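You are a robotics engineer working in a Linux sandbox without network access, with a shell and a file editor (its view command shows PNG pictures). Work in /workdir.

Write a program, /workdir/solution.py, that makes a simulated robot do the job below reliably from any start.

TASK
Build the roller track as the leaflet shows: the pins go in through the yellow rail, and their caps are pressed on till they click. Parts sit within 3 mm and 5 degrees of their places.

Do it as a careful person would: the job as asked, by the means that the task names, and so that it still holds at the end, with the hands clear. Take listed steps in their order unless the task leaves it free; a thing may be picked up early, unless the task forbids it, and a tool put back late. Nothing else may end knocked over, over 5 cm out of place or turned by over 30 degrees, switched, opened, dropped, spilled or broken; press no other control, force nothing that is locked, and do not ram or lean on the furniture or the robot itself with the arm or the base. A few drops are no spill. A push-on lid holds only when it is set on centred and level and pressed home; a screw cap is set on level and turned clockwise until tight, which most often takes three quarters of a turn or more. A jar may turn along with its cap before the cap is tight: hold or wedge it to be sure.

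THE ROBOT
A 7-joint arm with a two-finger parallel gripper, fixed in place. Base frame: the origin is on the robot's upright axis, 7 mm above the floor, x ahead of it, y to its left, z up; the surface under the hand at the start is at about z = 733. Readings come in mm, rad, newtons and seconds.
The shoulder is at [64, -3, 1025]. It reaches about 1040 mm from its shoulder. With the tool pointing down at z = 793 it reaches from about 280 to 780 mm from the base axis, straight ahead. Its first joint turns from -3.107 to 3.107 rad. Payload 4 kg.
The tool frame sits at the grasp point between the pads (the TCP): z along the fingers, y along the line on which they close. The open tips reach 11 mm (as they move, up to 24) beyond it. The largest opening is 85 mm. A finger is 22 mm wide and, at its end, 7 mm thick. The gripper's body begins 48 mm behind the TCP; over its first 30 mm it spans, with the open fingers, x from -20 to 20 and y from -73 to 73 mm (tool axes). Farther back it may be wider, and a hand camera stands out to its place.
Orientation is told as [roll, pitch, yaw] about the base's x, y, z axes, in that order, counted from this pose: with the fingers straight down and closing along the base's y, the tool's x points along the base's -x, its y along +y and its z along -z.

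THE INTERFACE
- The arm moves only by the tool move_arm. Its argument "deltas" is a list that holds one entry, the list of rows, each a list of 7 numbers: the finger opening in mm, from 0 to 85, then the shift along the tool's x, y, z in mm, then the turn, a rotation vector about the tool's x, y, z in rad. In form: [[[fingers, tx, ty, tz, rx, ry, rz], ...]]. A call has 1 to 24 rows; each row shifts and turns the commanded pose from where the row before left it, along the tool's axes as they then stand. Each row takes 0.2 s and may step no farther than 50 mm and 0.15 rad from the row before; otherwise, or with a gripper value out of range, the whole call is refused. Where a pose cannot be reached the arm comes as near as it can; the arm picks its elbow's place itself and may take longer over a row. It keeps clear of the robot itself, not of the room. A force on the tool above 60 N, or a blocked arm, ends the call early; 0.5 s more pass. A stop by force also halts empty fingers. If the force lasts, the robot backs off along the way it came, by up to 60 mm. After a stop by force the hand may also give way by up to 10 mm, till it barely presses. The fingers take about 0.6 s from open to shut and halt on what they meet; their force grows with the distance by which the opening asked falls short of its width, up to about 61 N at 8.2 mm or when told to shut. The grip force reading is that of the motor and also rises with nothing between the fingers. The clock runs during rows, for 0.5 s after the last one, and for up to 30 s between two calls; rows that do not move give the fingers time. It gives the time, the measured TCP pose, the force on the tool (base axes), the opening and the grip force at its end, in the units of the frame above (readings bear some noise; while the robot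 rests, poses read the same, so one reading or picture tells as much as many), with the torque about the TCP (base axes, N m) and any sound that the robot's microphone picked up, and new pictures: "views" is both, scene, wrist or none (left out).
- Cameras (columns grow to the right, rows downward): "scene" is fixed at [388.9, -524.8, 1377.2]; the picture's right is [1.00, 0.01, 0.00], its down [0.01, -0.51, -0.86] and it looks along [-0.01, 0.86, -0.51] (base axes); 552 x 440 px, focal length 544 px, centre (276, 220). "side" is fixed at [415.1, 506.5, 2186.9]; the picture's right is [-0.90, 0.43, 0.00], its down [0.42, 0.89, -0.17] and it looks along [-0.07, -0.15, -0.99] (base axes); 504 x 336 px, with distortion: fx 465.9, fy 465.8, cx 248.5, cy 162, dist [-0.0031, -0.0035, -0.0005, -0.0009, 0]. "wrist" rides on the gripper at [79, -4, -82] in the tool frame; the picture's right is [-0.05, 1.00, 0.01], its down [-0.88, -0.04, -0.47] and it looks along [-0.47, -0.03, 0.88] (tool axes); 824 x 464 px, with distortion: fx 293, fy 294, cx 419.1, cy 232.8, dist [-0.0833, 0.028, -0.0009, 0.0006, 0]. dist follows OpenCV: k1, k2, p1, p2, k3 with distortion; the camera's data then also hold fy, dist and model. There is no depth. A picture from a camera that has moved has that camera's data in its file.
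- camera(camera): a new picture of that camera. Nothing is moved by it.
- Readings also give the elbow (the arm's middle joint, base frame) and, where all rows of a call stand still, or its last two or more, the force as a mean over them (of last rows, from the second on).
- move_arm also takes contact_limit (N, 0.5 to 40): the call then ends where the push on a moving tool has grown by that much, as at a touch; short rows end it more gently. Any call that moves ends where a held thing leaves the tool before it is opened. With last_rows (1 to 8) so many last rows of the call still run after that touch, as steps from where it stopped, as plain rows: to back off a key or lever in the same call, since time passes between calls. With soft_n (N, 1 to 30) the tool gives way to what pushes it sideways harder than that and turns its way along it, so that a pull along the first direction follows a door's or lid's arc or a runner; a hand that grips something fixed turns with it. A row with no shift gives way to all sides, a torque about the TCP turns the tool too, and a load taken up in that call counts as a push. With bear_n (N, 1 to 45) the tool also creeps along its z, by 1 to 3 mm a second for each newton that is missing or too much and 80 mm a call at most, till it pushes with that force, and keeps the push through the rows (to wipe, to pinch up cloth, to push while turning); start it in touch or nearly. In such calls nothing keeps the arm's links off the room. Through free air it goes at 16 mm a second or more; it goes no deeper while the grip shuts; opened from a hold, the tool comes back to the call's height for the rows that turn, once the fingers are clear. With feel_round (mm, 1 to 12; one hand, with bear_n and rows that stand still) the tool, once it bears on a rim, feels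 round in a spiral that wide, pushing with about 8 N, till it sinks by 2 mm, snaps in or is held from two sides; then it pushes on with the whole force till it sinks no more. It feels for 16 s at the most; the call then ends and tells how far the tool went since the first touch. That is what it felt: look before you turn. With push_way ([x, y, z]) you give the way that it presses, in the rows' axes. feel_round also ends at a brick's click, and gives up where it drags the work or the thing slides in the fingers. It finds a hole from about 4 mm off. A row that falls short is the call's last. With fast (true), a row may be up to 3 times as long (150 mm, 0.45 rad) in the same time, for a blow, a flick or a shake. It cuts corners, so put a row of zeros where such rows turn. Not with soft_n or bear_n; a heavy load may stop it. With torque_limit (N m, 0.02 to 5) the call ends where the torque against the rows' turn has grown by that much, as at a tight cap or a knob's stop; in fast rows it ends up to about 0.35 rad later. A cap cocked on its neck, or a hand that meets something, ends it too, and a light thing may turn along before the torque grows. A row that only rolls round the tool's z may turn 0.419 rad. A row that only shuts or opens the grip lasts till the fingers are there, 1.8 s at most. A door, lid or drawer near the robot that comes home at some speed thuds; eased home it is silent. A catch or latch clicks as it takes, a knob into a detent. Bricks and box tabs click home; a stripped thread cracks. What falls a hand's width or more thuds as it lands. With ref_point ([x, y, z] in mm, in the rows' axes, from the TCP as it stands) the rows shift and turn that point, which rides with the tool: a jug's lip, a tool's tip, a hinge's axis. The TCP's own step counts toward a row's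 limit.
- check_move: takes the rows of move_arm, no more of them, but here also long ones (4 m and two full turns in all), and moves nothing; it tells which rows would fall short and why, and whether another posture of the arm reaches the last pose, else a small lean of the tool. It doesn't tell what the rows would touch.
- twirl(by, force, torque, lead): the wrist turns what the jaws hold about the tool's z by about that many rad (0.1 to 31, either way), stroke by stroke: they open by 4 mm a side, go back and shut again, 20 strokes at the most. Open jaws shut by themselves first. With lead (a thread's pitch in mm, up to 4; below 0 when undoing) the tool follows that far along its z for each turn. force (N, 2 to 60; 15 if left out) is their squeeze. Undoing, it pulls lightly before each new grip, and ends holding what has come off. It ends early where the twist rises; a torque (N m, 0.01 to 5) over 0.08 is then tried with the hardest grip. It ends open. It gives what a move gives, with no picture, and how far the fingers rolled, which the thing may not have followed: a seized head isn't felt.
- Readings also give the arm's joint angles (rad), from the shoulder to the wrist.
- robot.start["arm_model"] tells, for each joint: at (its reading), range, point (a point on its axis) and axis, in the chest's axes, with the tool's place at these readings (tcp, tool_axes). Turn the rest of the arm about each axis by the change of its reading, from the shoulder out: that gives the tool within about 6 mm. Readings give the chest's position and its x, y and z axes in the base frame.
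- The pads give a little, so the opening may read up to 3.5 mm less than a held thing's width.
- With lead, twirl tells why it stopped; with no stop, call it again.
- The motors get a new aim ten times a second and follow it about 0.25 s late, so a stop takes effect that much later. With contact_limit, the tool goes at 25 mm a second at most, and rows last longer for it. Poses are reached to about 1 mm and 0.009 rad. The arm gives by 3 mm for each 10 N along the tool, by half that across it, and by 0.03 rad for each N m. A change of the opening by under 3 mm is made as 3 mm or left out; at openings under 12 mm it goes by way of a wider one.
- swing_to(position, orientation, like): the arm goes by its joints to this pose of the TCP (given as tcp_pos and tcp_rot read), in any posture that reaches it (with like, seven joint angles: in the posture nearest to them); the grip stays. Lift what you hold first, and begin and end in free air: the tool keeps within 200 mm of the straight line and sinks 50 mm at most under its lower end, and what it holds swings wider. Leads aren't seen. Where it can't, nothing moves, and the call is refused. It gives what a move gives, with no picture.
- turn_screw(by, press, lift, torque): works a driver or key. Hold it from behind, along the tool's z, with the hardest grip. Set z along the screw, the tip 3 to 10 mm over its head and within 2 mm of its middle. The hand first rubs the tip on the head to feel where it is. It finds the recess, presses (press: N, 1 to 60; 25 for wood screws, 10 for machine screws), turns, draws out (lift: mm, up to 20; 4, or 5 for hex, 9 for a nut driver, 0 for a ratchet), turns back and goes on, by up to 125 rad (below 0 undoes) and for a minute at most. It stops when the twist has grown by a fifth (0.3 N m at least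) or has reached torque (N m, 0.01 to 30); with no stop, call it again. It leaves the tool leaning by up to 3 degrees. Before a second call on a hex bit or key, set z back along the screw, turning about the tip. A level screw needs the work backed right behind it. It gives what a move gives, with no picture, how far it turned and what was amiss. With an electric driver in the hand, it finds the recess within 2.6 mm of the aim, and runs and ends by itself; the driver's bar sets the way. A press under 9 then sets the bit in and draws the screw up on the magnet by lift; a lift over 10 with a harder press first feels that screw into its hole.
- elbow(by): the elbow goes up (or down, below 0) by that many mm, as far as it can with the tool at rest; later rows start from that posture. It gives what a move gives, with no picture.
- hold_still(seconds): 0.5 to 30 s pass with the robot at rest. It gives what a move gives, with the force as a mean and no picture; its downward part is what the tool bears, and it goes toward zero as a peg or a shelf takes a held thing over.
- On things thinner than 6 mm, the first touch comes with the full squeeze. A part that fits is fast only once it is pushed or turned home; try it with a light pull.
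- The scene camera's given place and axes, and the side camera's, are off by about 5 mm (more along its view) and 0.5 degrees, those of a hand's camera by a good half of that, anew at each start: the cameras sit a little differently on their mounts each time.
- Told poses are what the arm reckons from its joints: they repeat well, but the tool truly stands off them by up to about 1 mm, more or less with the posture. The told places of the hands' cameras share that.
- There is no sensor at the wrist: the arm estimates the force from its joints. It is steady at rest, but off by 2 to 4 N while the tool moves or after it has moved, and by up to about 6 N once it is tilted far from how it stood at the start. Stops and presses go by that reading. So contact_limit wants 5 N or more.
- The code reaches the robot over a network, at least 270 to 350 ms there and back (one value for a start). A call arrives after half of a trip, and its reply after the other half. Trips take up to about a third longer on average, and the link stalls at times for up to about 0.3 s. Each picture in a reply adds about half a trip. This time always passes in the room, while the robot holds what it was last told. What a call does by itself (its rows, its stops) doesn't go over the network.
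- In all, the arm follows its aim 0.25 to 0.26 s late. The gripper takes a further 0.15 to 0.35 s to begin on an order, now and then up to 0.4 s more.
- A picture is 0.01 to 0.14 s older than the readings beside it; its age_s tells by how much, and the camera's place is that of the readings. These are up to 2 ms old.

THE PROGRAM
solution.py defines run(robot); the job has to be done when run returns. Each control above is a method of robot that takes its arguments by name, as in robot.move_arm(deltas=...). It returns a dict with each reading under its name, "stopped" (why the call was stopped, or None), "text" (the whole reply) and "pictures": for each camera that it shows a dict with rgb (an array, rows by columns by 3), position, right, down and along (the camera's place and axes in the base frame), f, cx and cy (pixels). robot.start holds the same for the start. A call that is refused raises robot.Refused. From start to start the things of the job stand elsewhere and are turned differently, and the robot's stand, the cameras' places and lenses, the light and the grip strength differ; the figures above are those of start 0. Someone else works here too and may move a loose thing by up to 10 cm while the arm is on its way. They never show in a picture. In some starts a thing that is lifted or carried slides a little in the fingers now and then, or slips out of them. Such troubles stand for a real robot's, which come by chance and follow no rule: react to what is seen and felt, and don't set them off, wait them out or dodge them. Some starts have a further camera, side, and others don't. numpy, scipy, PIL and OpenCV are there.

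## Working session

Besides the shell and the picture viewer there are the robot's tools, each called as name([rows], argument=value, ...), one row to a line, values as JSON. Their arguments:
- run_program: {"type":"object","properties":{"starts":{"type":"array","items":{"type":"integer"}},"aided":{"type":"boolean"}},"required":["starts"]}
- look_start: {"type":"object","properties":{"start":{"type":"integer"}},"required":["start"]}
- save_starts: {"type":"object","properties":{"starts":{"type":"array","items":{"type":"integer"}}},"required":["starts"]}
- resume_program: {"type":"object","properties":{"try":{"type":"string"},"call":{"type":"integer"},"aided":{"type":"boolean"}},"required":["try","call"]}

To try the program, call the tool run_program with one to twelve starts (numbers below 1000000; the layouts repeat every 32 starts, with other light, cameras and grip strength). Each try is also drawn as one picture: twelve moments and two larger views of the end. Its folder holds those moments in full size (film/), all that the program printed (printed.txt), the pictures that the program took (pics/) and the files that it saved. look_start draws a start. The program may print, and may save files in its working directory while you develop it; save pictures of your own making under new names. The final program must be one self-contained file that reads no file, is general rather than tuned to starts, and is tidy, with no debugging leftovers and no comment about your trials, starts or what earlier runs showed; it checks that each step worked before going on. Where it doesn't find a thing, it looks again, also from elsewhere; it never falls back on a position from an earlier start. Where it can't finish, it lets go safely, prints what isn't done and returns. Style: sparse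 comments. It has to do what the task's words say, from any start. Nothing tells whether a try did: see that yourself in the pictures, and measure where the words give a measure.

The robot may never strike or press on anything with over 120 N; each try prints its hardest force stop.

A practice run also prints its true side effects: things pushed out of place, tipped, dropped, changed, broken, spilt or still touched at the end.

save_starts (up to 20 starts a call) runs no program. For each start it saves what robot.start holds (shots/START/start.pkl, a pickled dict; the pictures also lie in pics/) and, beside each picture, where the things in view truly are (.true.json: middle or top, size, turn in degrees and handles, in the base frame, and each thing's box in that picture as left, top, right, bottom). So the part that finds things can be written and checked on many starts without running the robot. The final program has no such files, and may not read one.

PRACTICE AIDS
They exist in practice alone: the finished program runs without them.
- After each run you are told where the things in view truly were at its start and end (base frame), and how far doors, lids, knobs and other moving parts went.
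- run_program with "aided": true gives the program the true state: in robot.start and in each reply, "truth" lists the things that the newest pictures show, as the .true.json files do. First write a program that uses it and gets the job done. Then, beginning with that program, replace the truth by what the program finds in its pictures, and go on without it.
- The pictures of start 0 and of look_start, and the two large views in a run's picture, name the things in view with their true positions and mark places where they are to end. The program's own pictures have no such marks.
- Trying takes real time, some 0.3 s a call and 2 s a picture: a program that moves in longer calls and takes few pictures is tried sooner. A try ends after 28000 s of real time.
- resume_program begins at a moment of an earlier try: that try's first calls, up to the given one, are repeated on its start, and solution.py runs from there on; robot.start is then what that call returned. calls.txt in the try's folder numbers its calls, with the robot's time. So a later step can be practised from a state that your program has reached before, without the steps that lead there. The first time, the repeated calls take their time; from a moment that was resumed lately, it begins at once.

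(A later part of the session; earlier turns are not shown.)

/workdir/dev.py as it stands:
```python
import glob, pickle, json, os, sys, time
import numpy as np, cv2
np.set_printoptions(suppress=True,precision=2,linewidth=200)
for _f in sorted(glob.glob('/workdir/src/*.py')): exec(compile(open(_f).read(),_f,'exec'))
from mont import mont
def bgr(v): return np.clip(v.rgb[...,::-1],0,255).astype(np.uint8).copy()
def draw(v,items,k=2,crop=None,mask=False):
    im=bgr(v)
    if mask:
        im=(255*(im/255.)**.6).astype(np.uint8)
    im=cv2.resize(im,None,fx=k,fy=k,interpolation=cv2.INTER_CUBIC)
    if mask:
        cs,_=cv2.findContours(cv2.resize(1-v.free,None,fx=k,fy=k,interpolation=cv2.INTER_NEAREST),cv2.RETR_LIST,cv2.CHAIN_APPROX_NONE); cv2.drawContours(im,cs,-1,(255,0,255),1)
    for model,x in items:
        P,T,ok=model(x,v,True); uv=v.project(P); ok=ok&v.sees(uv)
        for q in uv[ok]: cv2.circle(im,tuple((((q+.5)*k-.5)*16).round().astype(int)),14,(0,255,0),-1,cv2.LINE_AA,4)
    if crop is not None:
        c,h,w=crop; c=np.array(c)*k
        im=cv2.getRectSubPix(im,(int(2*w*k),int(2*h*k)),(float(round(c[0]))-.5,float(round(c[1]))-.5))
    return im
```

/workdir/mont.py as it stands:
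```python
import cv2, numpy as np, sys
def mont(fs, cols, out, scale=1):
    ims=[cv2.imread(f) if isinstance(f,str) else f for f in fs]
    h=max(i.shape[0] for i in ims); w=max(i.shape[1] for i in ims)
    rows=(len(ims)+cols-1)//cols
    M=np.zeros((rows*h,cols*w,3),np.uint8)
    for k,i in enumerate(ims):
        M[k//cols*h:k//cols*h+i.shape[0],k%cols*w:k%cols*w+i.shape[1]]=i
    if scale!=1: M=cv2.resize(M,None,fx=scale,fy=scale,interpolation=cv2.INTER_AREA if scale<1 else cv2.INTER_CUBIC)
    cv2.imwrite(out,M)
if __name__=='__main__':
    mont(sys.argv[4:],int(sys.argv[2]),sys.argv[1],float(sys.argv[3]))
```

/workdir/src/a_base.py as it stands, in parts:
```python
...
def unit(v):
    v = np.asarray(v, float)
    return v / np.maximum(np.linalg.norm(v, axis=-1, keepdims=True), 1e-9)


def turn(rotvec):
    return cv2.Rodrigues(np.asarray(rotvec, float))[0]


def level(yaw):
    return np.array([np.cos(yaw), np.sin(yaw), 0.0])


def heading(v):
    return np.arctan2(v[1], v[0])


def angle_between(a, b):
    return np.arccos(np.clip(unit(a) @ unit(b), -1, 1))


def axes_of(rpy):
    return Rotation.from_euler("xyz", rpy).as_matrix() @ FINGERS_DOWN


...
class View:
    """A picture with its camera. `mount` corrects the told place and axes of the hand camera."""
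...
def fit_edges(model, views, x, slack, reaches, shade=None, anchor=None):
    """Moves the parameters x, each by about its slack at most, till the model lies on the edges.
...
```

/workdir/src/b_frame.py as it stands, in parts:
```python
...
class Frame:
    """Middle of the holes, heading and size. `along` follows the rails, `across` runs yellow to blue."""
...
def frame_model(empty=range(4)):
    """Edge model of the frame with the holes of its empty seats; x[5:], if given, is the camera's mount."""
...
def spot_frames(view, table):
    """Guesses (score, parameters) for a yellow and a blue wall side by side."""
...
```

View /workdir/v/a.png

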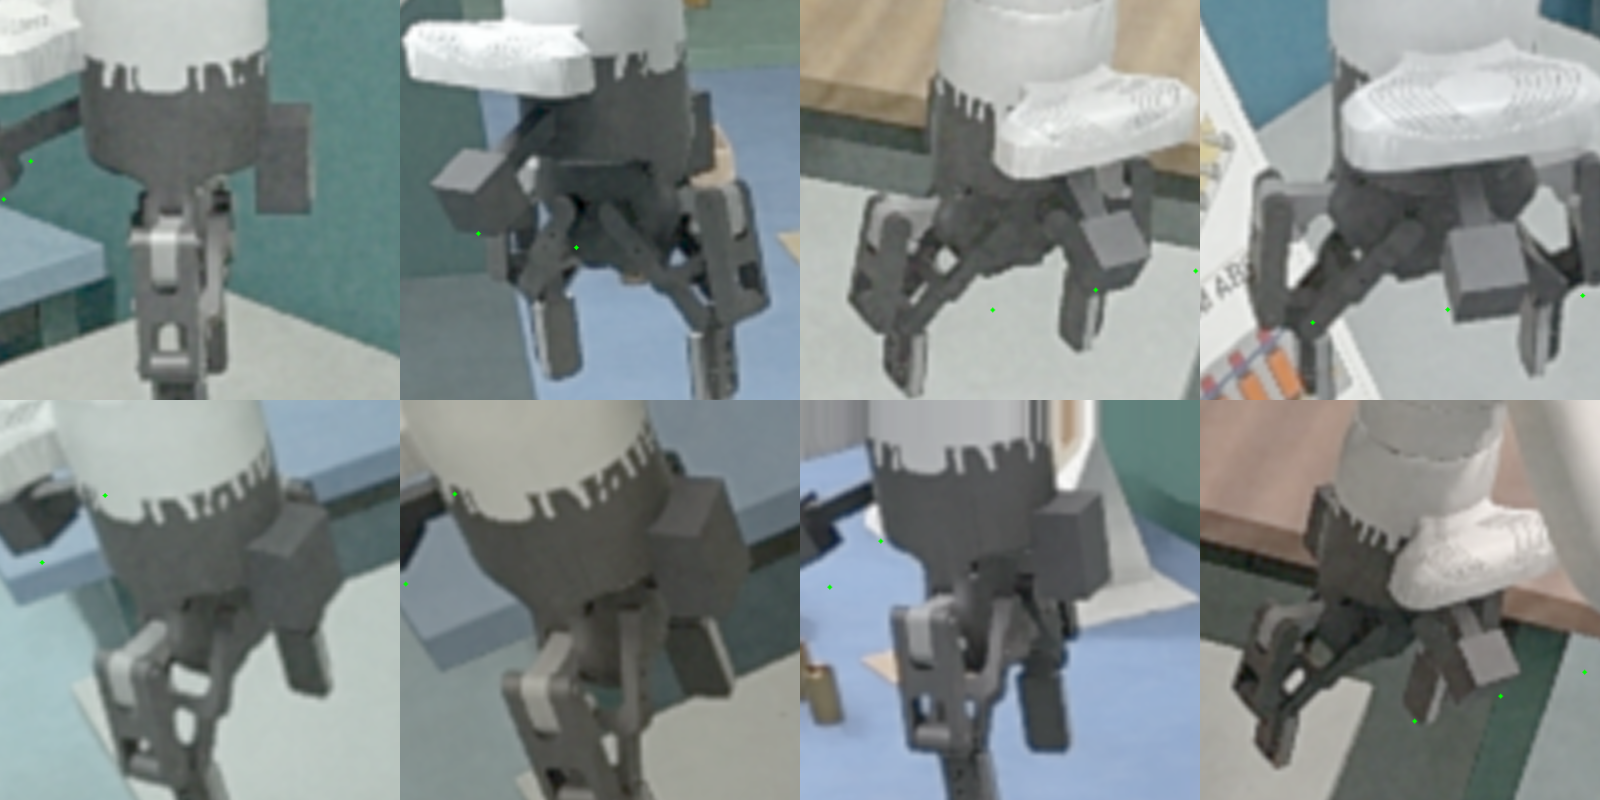

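```bash
cd /workdir && cat > src/d_arm.py <<'EOF'


# ---------------------------------------------------------------- the arm

class Setback(Exception):
    """A step did not work out and may be tried again."""


HAND_HULL = np.array([(x, side * y, z) for side in (-1, 1) for x, y, z in [
    (11, 32, 24), (-11, 32, 24), (20, 73, -55), (-20, 73, -55), (85, 20, -75), (110, 20, -95),
    (82, 48, -140), (-58, 20, -85), (35, 35, -220), (-35, 35, -220)]], float)


def hand(yaw, lean=0.0, roll=0.0):
    """Tool axes with the camera looking toward yaw; lean tips the fingers that way, roll turns about it."""
    return Rotation.from_euler("ZXY", [yaw, roll, -lean]).as_matrix() @ FINGERS_DOWN


class Arm:
    WRIST_TO_TCP, WRIST_REACH = 310.0, 712.0

    def __init__(self, robot):
        self.robot, self.last = robot, robot.start
        self.mount = np.zeros(6)
        self.opening = min(85.0, self.last["gripper_width"])
        self.shoulder = np.array(self.last["chest position"]) + np.r_[self.last["arm_model"]["point"][0][:2], 0]
        self.aim, self.aim_axes = self.tcp, self.axes

    @property
    def tcp(self):
        return np.array(self.last["tcp_pos"], float)

    @property
    def axes(self):
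        return axes_of(self.last["tcp_rot"])

    @property
    def force(self):
        return np.array(self.last.get("mean force", self.last["contact_force"]), float)

    @property
    def width(self):
        return self.last["gripper_width"]

    def follow(self, poses, step=45.0, rest=0, **options):
        """Moves through (place, axes) poses. Returns why it ended early, or None."""
        rows = []
        for place, axes in poses:
            shift, twist = place - self.aim, Rotation.from_matrix(self.aim_axes.T @ axes).as_rotvec()
            count = int(max(np.linalg.norm(shift) / step, np.linalg.norm(twist) / 0.145)) + 1
            for _ in range(count):
                rows.append([self.opening, *(shift @ self.aim_axes / count), *(twist / count)])
                self.aim_axes = self.aim_axes @ turn(twist / count)
            self.aim = np.array(place, float)
        rows = np.array(rows + [[self.opening] + [0] * 6] * rest, float).tolist()
        views = options.pop("views", None)
        while rows:
            chunk, rows = rows[:24], rows[24:]
            self.last = self.robot.move_arm(deltas=[chunk], **options, **({"views": views} if views and not rows else {}))
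            ended = self.last["stopped"] or next((key for key in self.last if key.startswith("out of reach")), None)
            if ended:
                self.aim, self.aim_axes = self.tcp, self.axes
                return ended
        return None

    def go(self, place, axes=None, **options):
        """A move that has to arrive."""
        ended = self.follow([(place, self.aim_axes if axes is None else axes)], **options)
        if ended:
            raise Setback(ended)

    def jaws(self, opening):
        self.opening = float(opening)
        self.follow([], rest=3)

    def look(self):
        if "wrist" not in (self.last.get("pictures") or {}):
            self.follow([], rest=1, views="wrist")
        return View(self.last, "wrist", self.mount)

    def reaches(self, place, axes):
        return np.linalg.norm(place - self.WRIST_TO_TCP * axes[:, 2] - self.shoulder) < self.WRIST_REACH

    def polar(self, place, axes, near=-np.pi):
        """A pose as radius, bearing, height, the wrist's twist (taken nearest to `near`) and the tool's tilt."""
        out = place - self.shoulder
        bearing = heading(out)
        tilt = unit(np.cross(-UP, axes[:, 2])) * angle_between(-UP, axes[:, 2])
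        twist = heading(-(turn(-tilt) @ axes)[:, 0]) - bearing
        return np.r_[np.hypot(*out[:2]), bearing, place[2], near + (twist - near + np.pi) % (2 * np.pi) - np.pi,
                     turn(-bearing * UP) @ tilt]

    def from_polar(self, q):
        place = (self.shoulder + q[0] * level(q[1])) * [1, 1, 0] + q[2] * UP
        return place, turn(turn(q[1] * UP) @ q[4:]) @ hand(q[1] + q[3])

    def route(self, place, axes, radius):
        """Poses from here to there that swing and twist no farther out than the radius."""
        start = self.polar(self.aim, self.aim_axes, self.last["joint angles"][6] - np.pi)
        corners = np.array([start, start, self.polar(place, axes), self.polar(place, axes)])
        corners[1:3, 0] = np.minimum(corners[1:3, 0], radius)
        poses = []
        for a, b in zip(corners, corners[1:]):
            change = b - a
            span = np.linalg.norm(change[:3] * [1, max(a[0], b[0]), 1]) / 43
            count = int(np.ceil(max(span, np.linalg.norm([change[1] + change[3], *change[4:]]) / 0.135)))
            poses += [self.from_polar(a + change * (k + 1) / count) for k in range(count)]
        return poses or [(place, axes)]

    def raise_elbow(self):
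        if abs(self.last["joint angles"][2]) > 0.25:
            self.last = self.robot.elbow(by=300)
EOF
cat > build.py <<'EOF'
import glob,sys
src=''.join(open(f).read() for f in sorted(glob.glob('/workdir/src/*.py')))
for f in sys.argv[1:]: src+='\n\n'+open(f).read()
open('/workdir/solution.py','w').write(src); compile(src,'s','exec')
EOF
cat > logger.py <<'EOF'
import pickle, traceback, time as _time
np.set_printoptions(suppress=True,precision=2,linewidth=200)
KN={'mean force','time','tcp_pos','tcp_rot','contact_force','torque','gripper_width','gripper_force','stopped','text','pictures','joint angles','elbow','chest position','chest axes','truth',"joints allow a turn about the tool's z of",'stops so far','_call','_tag'}
class Logged:
    def __init__(s,r): s.r=r; s.log=[r.start]; s.start=r.start; s.Refused=r.Refused
    def __getattr__(s,n):
        def f(**k):
            L=getattr(s.r,n)(**k)
            L['_call']=(n,k); L['_tag']='>'.join(fr.name for fr in traceback.extract_stack()[-7:-1] if fr.filename.endswith('solution.py') and fr.name not in('run','follow','<module>'))
            s.log.append(L)
            x={a:b for a,b in L.items() if a not in KN}
            if x or L.get('stopped'): print('   #%d'%(len(s.log)-1),L['_tag'],str(L.get('stopped'))[:90],str(x)[:200] if x else '')
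            return L
        return f
_run=run
def run(robot):
    global LOG
    r=Logged(robot); LOG=r.log
    try: _run(r)
    finally:
        print('calls',len(r.log),'pics',sum(len(l.get('pictures') or {}) for l in r.log),'time',r.log[-1].get('time'),'cpu',round(_time.process_time()))
        pickle.dump(r.log,open('log.pkl','wb'))
EOF
cat > x1.py <<'EOF'
def run(robot):
    arm=Arm(robot)
    F=Frame(max(spot_frames(View(robot.start,'scene'),TOLD_TABLE),key=lambda g:g[0])[1])
    def travel(p,R):
        e=arm.follow(arm.route(p,R,700)); print(e,np.round(arm.last['joint angles'],2))
        arm.raise_elbow()
        v=arm.look(); print('   ',arm.tcp-p,np.round(arm.last['joint angles'],2))
    def at(u,v,z): return F.middle+np.array([u,v,z])@F.axes
    R=F.yaw-np.pi/2; L=F.yaw+np.pi/2
    travel(at(0,330,210),hand(R,rad(-5)))
    travel(at(0,110,210),hand(R,rad(-5)))
    travel(at(0,-170,210),hand(R,rad(-5)))
    travel(at(0,30,110),hand(R))
    travel(at(0,65,45),hand(R,rad(25)))
    arm.opening=30
    travel(at(0,65,55),hand(R))
    travel(at(-40,0,90),hand(F.yaw+np.pi,rad(-10)))
    travel(at(0,-65,55),hand(L))
    arm.opening=85
    travel(at(0,-65,45),hand(L,rad(25)))
    travel(at(0,-30,110),hand(L))
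    travel(at(0,-330,210),hand(L,rad(-5)))
    travel(at(0,-110,210),hand(L,rad(-5)))
    travel(at(0,170,210),hand(L,rad(-5)))
EOF
python3 build.py x1.py logger.py
```

```text
(no output)
```

run_program(starts=[2,16], aided=true)

```text
start 2: the program ran to its end; ended at 66 s after 34 calls; force stops 0; side effects: none; picture: runs/014_start2/film.png
truly, at the start (base frame, mm): roller middle [411.0, -454.0, 779.0], turned 103.0 degrees; axle pin middle [691.0, 115.0, 772.0], turned -95.0 degrees; roller middle [424.0, -511.0, 779.0], turned 103.0 degrees; axle pin middle [733.0, 90.0, 772.0], turned -89.0 degrees; roller middle [437.0, -569.0, 779.0], turned 103.0 degrees; axle pin middle [775.0, 65.0, 772.0], turned -109.0 degrees; roller middle [450.0, -626.0, 779.0], turned -77.0 degrees; axle pin middle [818.0, 40.0, 772.0], turned -101.0 degrees; axle cap middle [683.0, -139.0, 780.0], turned -45.0 degrees; axle cap middle [717.0, -176.0, 780.0], turned -45.0 degrees; axle cap middle [751.0, -213.0, 780.0], turned 71.0 degrees; axle cap middle [785.0, -250.0, 780.0], turned -49.0 degrees; pin board middle [758.0, 84.0, 757.0], turned -121.0 degrees; cap board middle [734.0, -194.0, 760.0], turned -138.0 degrees
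truly, at the end (base frame, mm): roller middle [411.0, -454.0, 779.0], turned 103.0 degrees; axle pin middle [691.0, 115.0, 772.0], turned -95.0 degrees; roller middle [424.0, -511.0, 779.0], turned 103.0 degrees; axle pin middle [733.0, 90.0, 772.0], turned -89.0 degrees; roller middle [437.0, -569.0, 779.0], turned 103.0 degrees; axle pin middle [775.0, 65.0, 772.0], turned -109.0 degrees; roller middle [450.0, -626.0, 779.0], turned -77.0 degrees; axle pin middle [818.0, 40.0, 772.0], turned -101.0 degrees; axle cap middle [683.0, -139.0, 780.0], turned -45.0 degrees; axle cap middle [717.0, -176.0, 780.0], turned -45.0 degrees; axle cap middle [751.0, -213.0, 780.0], turned 71.0 degrees; axle cap middle [785.0, -250.0, 780.0], turned -49.0 degrees; cap board middle [734.0, -194.0, 760.0], turned -138.0 degrees; pin board middle [758.0, 84.0, 757.0], turned -121.0 degrees; leaflet middle [902.0, -370.0, 877.0], turned -130.0 degrees
   #1 travel None {'out of reach, approached as far as the arm can': 'row 19 (row 19: joint 4 at its end (1 is at the shoulder); short by 25.0 mm and 0.0 rad)'}
out of reach, approached as far as the arm can [-0.01  1.2  -0.69  0.02  0.62  1.86  0.76]
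   #2 travel>raise_elbow None {'out of reach, approached as far as the arm can': 'row 1'}
    [-54.25  -1.15  -0.56] [-0.02  1.19 -0.67  0.04  0.6   1.86  0.76]
None [-0.55  0.87 -0.77  0.89  0.5   1.49  0.77]
   #5 travel>raise_elbow None {'out of reach, approached as far as the arm can': 'row 1'}
    [ 0.12  0.22 -0.06] [-0.38  0.78 -0.28  0.9   0.12  1.42  0.96]
None [-0.92  0.58 -0.29  1.28  0.07  1.29  1.44]
   #8 travel>raise_elbow None {'out of reach, approached as far as the arm can': 'row 1'}
    [0.21 0.41 0.44] [-0.92  0.58 -0.29  1.28  0.08  1.29  1.44]
None [-0.46  0.79 -0.22  1.21  0.18  1.16  1.01]
    [0.59 0.09 0.34] [-0.46  0.79 -0.22  1.22  0.18  1.16  1.01]
None [-0.14  1.1  -0.04  0.84  0.38  1.49  0.82]
    [ 0.44 -0.36  0.44] [-0.14  1.1  -0.04  0.84  0.38  1.49  0.82]
None [-0.4   0.88 -0.22  1.21  0.2   1.06  0.95]
    [ 0.94 -0.66  0.64] [-0.4   0.89 -0.22  1.21  0.2   1.07  0.95]
None [-0.18  0.61  0.23  1.66 -0.09  0.72 -0.37]
    [ 0.08 -0.98  0.34] [-0.18  0.61  0.23  1.66 -0.09  0.72 -0.37]
None [-0.19  0.82  0.58  1.44 -0.49  1.02 -1.48]
   #19 travel>raise_elbow None {'out of reach, approached as far as the arm can': 'row 1'}
    [ 0.56 -0.44  0.64] [-0.37  0.78  0.25  1.44 -0.22  0.96 -1.68]
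None [-0.78  0.79 -0.05  1.54 -0.55  0.86 -1.24]
    [ 0.66 -0.24  0.84] [-0.78  0.79 -0.05  1.54 -0.55  0.86 -1.24]
None [-0.31  0.73  0.26  1.33 -0.19  1.1  -1.77]
   #24 travel>raise_elbow None {'out of reach, approached as far as the arm can': 'row 1'}
    [ 0.21 -0.59  0.84] [-0.31  0.73  0.26  1.33 -0.19  1.11 -1.77]
None [-0.78  0.58  0.32  1.27 -0.1   1.29 -1.28]
   #27 travel>raise_elbow None {'out of reach, approached as far as the arm can': 'row 1'}
    [ 0.65 -0.25  0.74] [-0.77  0.58  0.33  1.27 -0.1   1.29 -1.28]
None [-0.38  0.6   0.29  1.23 -0.08  1.34 -1.72]
   #30 travel>raise_elbow None {'out of reach, approached as far as the arm can': 'row 1'}
    [0.28 0.08 0.24] [-0.38  0.6   0.29  1.23 -0.08  1.34 -1.71]
None [-0.07  1.01  0.28  0.42 -0.16  1.77 -2.16]
   #33 travel>raise_elbow None {'out of reach, approached as far as the arm can': 'row 1'}
    [-0.01  0.19  0.44] [-0.07  1.    0.28  0.42 -0.16  1.77 -2.16]
calls 35 pics 16 time 66.2 cpu 2

start 16: the program ran to its end; ended at 62 s after 33 calls; force stops 0; side effects: none; picture: runs/014_start16/film.png
truly, at the start (base frame, mm): roller middle [795.0, 272.0, 765.0], turned -107.0 degrees; axle pin middle [318.0, 634.0, 758.0], turned 86.0 degrees; roller middle [776.0, 216.0, 765.0], turned -105.0 degrees; axle pin middle [283.0, 598.0, 758.0], turned 86.0 degrees; roller middle [756.0, 160.0, 765.0], turned -105.0 degrees; axle pin middle [248.0, 563.0, 758.0], turned 175.0 degrees; roller middle [737.0, 104.0, 765.0], turned -97.0 degrees; axle pin middle [214.0, 528.0, 758.0], turned 175.0 degrees; axle cap middle [264.0, 351.0, 766.0], turned 44.0 degrees; axle cap middle [296.0, 384.0, 766.0], turned 44.0 degrees; axle cap middle [327.0, 417.0, 766.0], turned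 44.0 degrees; axle cap middle [359.0, 449.0, 766.0], turned -63.0 degrees; roller board middle [766.0, 188.0, 744.0], turned 161.0 degrees
truly, at the end (base frame, mm): roller middle [795.0, 272.0, 765.0], turned -107.0 degrees; axle pin middle [318.0, 634.0, 758.0], turned 86.0 degrees; roller middle [776.0, 216.0, 765.0], turned -105.0 degrees; axle pin middle [283.0, 598.0, 758.0], turned 86.0 degrees; roller middle [756.0, 160.0, 765.0], turned -105.0 degrees; axle pin middle [248.0, 563.0, 758.0], turned 175.0 degrees; roller middle [737.0, 104.0, 765.0], turned -97.0 degrees; axle pin middle [214.0, 528.0, 758.0], turned 175.0 degrees; axle cap middle [264.0, 351.0, 766.0], turned 44.0 degrees; axle cap middle [296.0, 384.0, 766.0], turned 44.0 degrees; axle cap middle [327.0, 417.0, 766.0], turned 44.0 degrees; axle cap middle [359.0, 449.0, 766.0], turned -63.0 degrees; cap board middle [311.0, 400.0, 745.0], turned -44.0 degrees; pin board middle [271.0, 575.0, 742.0], turned 135.0 degrees; leaflet middle [672.0, 633.0, 861.0], turned -49.0 degrees
None [ 1.06  0.88 -0.5   0.76  0.32  1.51  0.88]
   #3 travel>raise_elbow None {'out of reach, approached as far as the arm can': 'row 1'}
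    [-0.08  0.01  0.64] [ 1.09  0.87 -0.4   0.76  0.23  1.5   0.91]
None [ 0.64  0.66 -0.45  1.18  0.18  1.33  1.23]
   #6 travel>raise_elbow None {'out of reach, approached as far as the arm can': 'row 1'}
    [-0.29 -0.06  0.44] [ 0.75  0.63 -0.23  1.18  0.05  1.32  1.32]
None [ 0.27  0.69 -0.2   1.07  0.04  1.42  1.84]
    [-0.37  0.13  0.34] [ 0.27  0.69 -0.2   1.07  0.04  1.42  1.84]
None [ 0.67  0.7  -0.18  1.38  0.13  1.07  1.39]
    [-0.32  0.12  0.44] [ 0.67  0.7  -0.18  1.38  0.13  1.07  1.4 ]
None [1.09 0.89 0.06 1.32 0.4  1.13 1.02]
    [0.08 0.21 1.24] [1.09 0.89 0.06 1.32 0.4  1.13 1.02]
None [ 0.73  0.78 -0.18  1.42  0.15  0.95  1.32]
    [0.08 0.21 0.54] [ 0.73  0.78 -0.18  1.42  0.15  0.95  1.32]
None [ 0.88  0.54  0.23  1.78 -0.21  0.66  0.16]
    [0.04 0.31 0.64] [ 0.88  0.55  0.24  1.78 -0.2   0.66  0.16]
None [ 0.94  0.83  0.63  1.46 -0.54  1.03 -1.06]
   #19 travel>raise_elbow None {'out of reach, approached as far as the arm can': 'row 1'}
    [0.52 0.29 0.34] [ 0.8   0.78  0.37  1.45 -0.32  0.97 -1.22]
None [ 0.44  0.87  0.14  1.36 -0.57  1.15 -0.92]
    [-0.18  0.29  0.44] [ 0.44  0.87  0.14  1.36 -0.57  1.15 -0.92]
None [ 0.86  0.7   0.36  1.4  -0.27  1.09 -1.33]
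   #24 travel>raise_elbow None {'out of reach, approached as far as the arm can': 'row 1'}
    [-0.18  0.08  0.14] [ 0.86  0.7   0.36  1.4  -0.26  1.09 -1.33]
None [ 0.35  0.81  0.39  0.85 -0.22  1.47 -0.93]
   #27 travel>raise_elbow None {'out of reach, approached as far as the arm can': 'row 1'}
    [-0.12  0.09 -0.16] [ 0.35  0.81  0.4   0.85 -0.22  1.47 -0.93]
None [ 0.78  0.62  0.4   1.21 -0.15  1.32 -1.29]
   #30 travel>raise_elbow None {'out of reach, approached as far as the arm can': 'row 1'}
    [0.09 0.86 0.24] [ 0.58  0.61  0.03  1.2   0.07  1.32 -1.44]
None [ 1.07  0.7   0.02  1.04  0.07  1.44 -1.94]
    [ 0.07 -0.03  0.44] [ 1.07  0.7   0.02  1.04  0.07  1.44 -1.94]
calls 34 pics 16 time 62.1 cpu 2
```

```bash
cd /workdir && cat >> dev.py <<'EOF'
def load(p):
    log=pickle.load(open(glob.glob(f'/workdir/runs/{p}/log.pkl')[-1],'rb')); return log,[l for l in log[1:] if 'wrist' in (l.get('pictures') or {})]
EOF
cat > t6.py <<'EOF'
from dev import *
for p in sys.argv[1:]:
    log,R=load(p); V=[View(r) for r in R]
    t=time.time()
    x=max(spot_frames(V[3],TOLD_TABLE),key=lambda g:g[0])[1]; print(x)
    M=frame_model()
    x,s,n=fit_edges(M,[V[1],V[3]],x,[10,10,15,.08,.04],[14,14,10,10,7,5,4]); print(x,s,n)
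    x=np.r_[x,np.zeros(6)]
    x,s,n=fit_edges(M,V[1:2]+V[3:10],x,[5,5,5,.03,.04,3,3,3,.006,.006,.006],[12,9,6,4,3,2,2,1.5]);print(x,round(x[4],4),np.degrees(x[[3,8,9,10]]),s,n,time.time()-t)
    for v in V:
        y,s,n=fit_edges(M,[v],x,[5,5,5,.05]+[0]*7,[2,1.5]); print(Frame(x).axes@(y[:3]-x[:3]),np.degrees(y[3]-x[3]).round(2),round(s,2),n)
mont([draw(V[i],[(M,x)],1) for i in (0,1,2,10,11,12)],2,'v/a.png')
EOF
python3 t6.py 014_start2 014_start16
```

```text
[ 572.   -220.    777.16    5.5     0.96]
[ 573.5  -217.98  787.24    5.52    0.95] 0.88971287 342
[ 571.43 -219.21  788.17    5.52    0.95   -1.03    2.14    0.69   -0.      0.     -0.  ] 0.9453 [316.33  -0.07   0.    -0.07] 0.9239695 1092 1.6930062770843506
[ 0.08 -0.68 -0.8 ] -0.0 0.97 189
[-0.12 -0.12 -0.16] -0.0 0.91 213
[-0.26  0.34  0.2 ] -0.02 0.94 68
[-0.11 -0.04  0.05] 0.02 0.98 130
[ 0.2  -0.28 -0.24] 0.02 0.95 173
[-0.03  0.04 -0.02] 0.05 0.96 100
[-0.    0.02 -0.25] 0.03 0.99 47
[-0.39 -0.03  0.13] -0.15 0.93 104
[-0.01 -0.1   0.24] -0.12 0.93 182
[-0.41 -0.12  0.1 ] -0.11 0.98 143
[-0.34  0.37  0.12] -0.16 0.98 135
[-0.36 -0.13 -0.32] -0.12 0.98 170
[-0.33 -0.33  0.  ] 0.01 0.95 26
[472.   344.   777.16   0.79   0.96]
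[475.08 340.07 770.43   0.77   0.95] 0.40925777 358
[475.12 342.58 774.3    0.76   0.95   1.06  -0.83  -2.39   0.    -0.    -0.  ] 0.9526 [43.53  0.23 -0.08 -0.18] 0.92408895 1187 1.6602821350097656
[ 0.28 -0.46 -0.36] -0.04 0.93 212
[ 0.11 -0.25 -0.45] -0.04 0.89 216
[ 0.34  0.02 -1.19] 0.0 0.9 115
[0.05 0.05 0.11] 0.01 0.96 140
[0.02 0.25 0.25] 0.01 0.92 184
[-0.05  0.06  0.09] 0.01 0.95 106
[-0.08  0.01 -0.07] 0.01 0.96 88
[ 0.18  0.1  -0.37] 0.03 0.9 98
[-0.11  0.15 -0.15] 0.02 0.95 187
[ 0.16  0.09 -0.23] 0.03 0.94 168
[ 0.61  0.53 -1.48] -0.04 0.93 252
[ 0.59 -0.15 -0.66] 0.03 0.94 179
[ 0.24 -0.15 -0.08] 0.03 0.86 68
```

View /workdir/v/a.png

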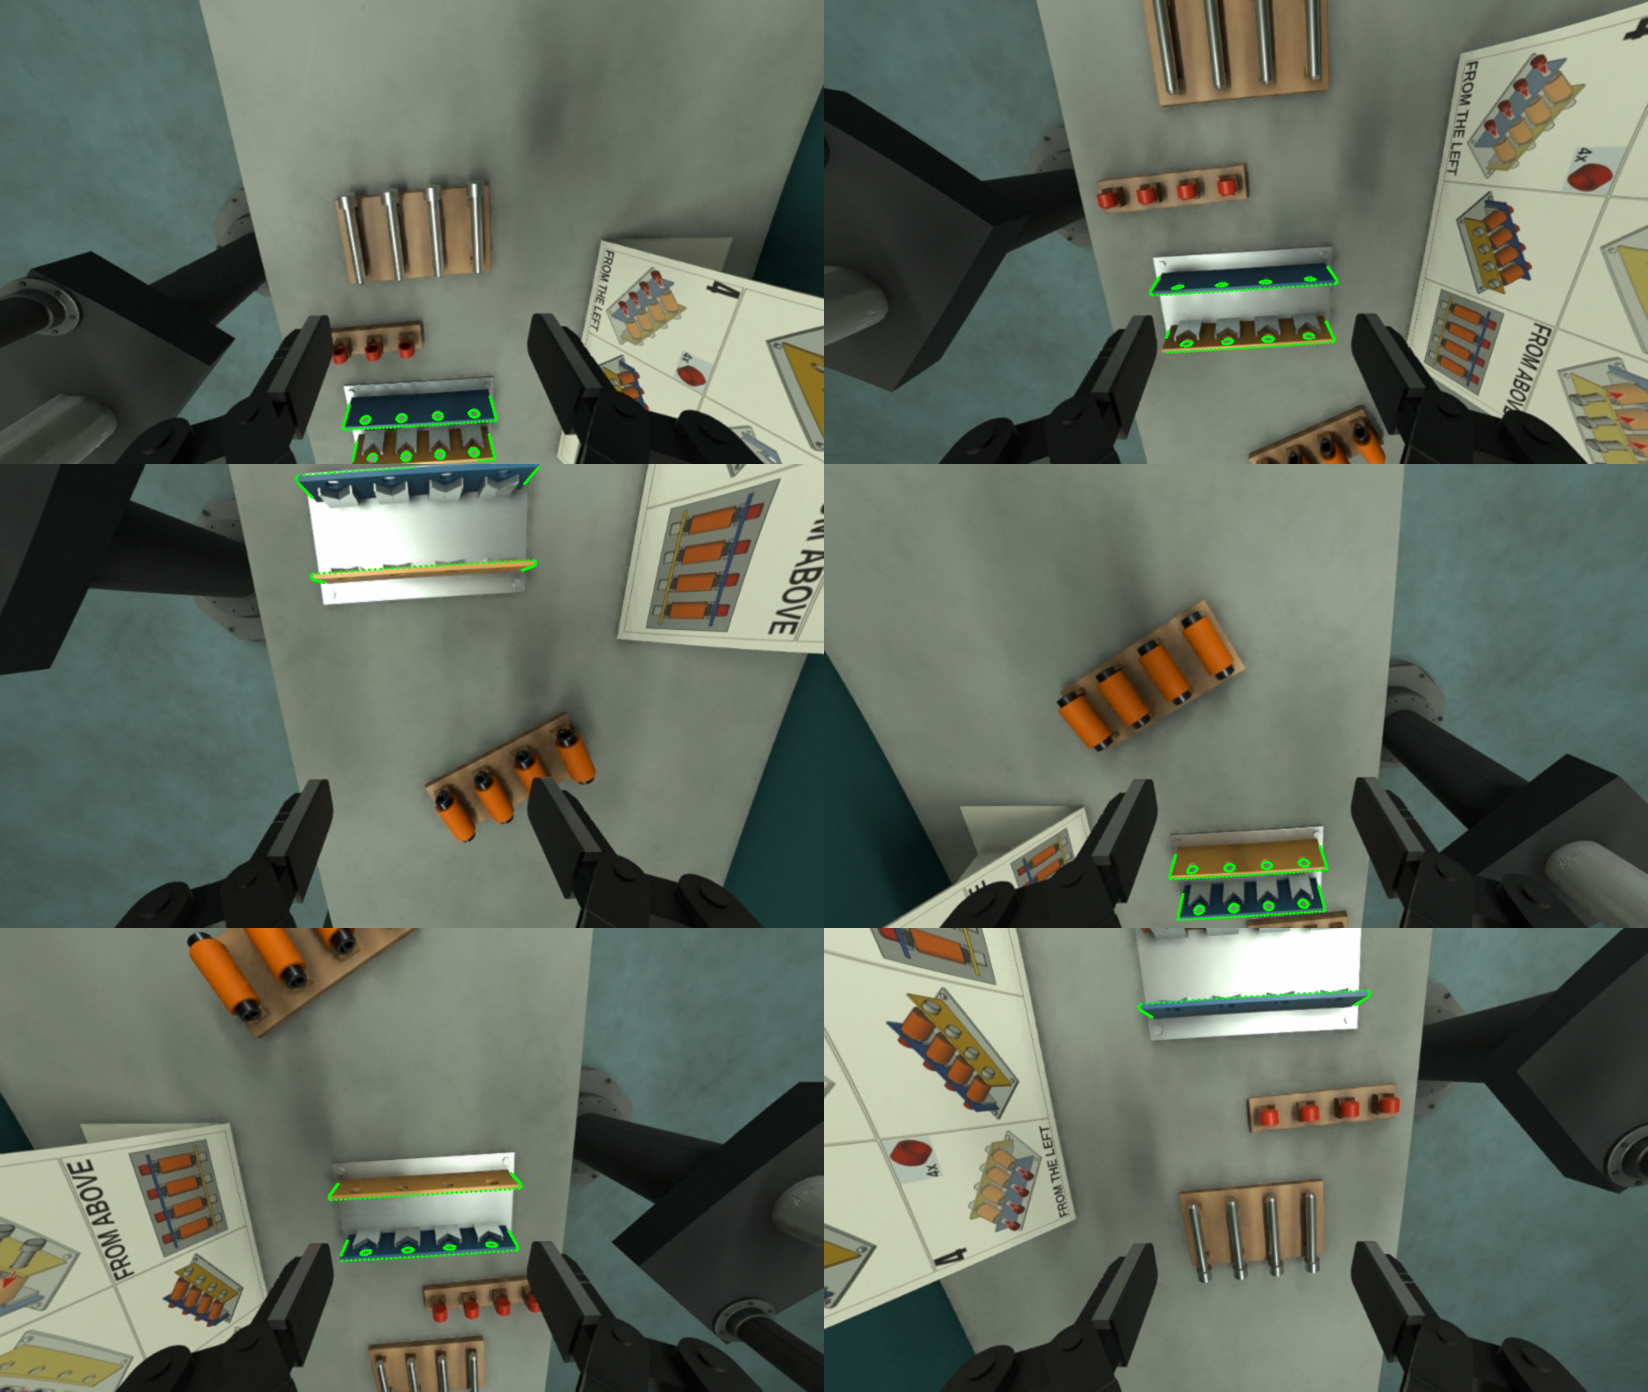

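```bash
cd /workdir && python3 - <<'EOF'
s=open('src/d_arm.py').read()
s=s.replace('''[2]) > 0.25:''','''[2]) > 0.9:''')
s=s.replace('''    def polar(self''','''    def within_reach(self, place, axes):
        """The place, drawn toward the robot as far as it has to be."""
        while not self.reaches(place, axes) and np.hypot(*(place - self.shoulder)[:2]) > 300:
            place = place - 5 * level(heading(place - self.shoulder))
        return place

    def polar(self''')
open('src/d_arm.py','w').write(s)
EOF
cat > x1.py <<'EOF'
def run(robot):
    arm=Arm(robot)
    F=Frame(max(spot_frames(View(robot.start,'scene'),TOLD_TABLE),key=lambda g:g[0])[1])
    rad0=np.hypot(*(F.middle-arm.shoulder)[:2])
    def travel(p,R,r=700):
        e=arm.follow(arm.route(arm.within_reach(p,R),R,r),rest=1,views='wrist')
        v=arm.look()
    def at(u,v,z): return F.middle+np.array([u,v,z])@F.axes
    R=F.yaw-np.pi/2; L=F.yaw+np.pi/2
    travel(at(0,330,210),hand(R,rad(-5)))
    travel(at(0,200,210),hand(R,rad(-5)))
    travel(at(0,70,210),hand(R,rad(-5)))
    travel(at(0,30,110),hand(R))
    travel(at(0,65,50),hand(R,rad(25)))
    arm.opening=30
    travel(at(0,65,60),hand(R))
    travel(at(-40,0,90),hand(F.yaw+np.pi,rad(-10)))
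    travel(at(0,-65,60),hand(L))
    arm.opening=85
    travel(at(0,-65,50),hand(L,rad(25)))
    travel(at(0,-30,110),hand(L))
    travel(at(0,-70,210),hand(L,rad(-5)))
    travel(at(0,-200,210),hand(L,rad(-5)))
    travel(at(0,-330,210),hand(L,rad(-5)))
    T={}
    for l in LOG:
        for t in l.get('truth',[]): T[t['name'],tuple(t['centre'])]=t
    for n,g in (('roller',52),('axle pin',40),('axle cap',38)):
        P=np.array([t['centre'] for t in T.values() if t['name']==n]); P=P[np.argsort(P@F.along)]
        yaw=heading(P[-1]-P[0]); arm.opening=g
        for p,y in ((P[0],yaw+np.pi/2),(P[1],yaw-np.pi/2)):
            p=p-level(y)*(50 if n=='axle pin' else 0)
            travel(p+level(y)*80+UP*85,hand(y),rad0)
            travel(p+UP*75,hand(y))
EOF
python3 build.py x1.py logger.py
```

```text
(no output)
```

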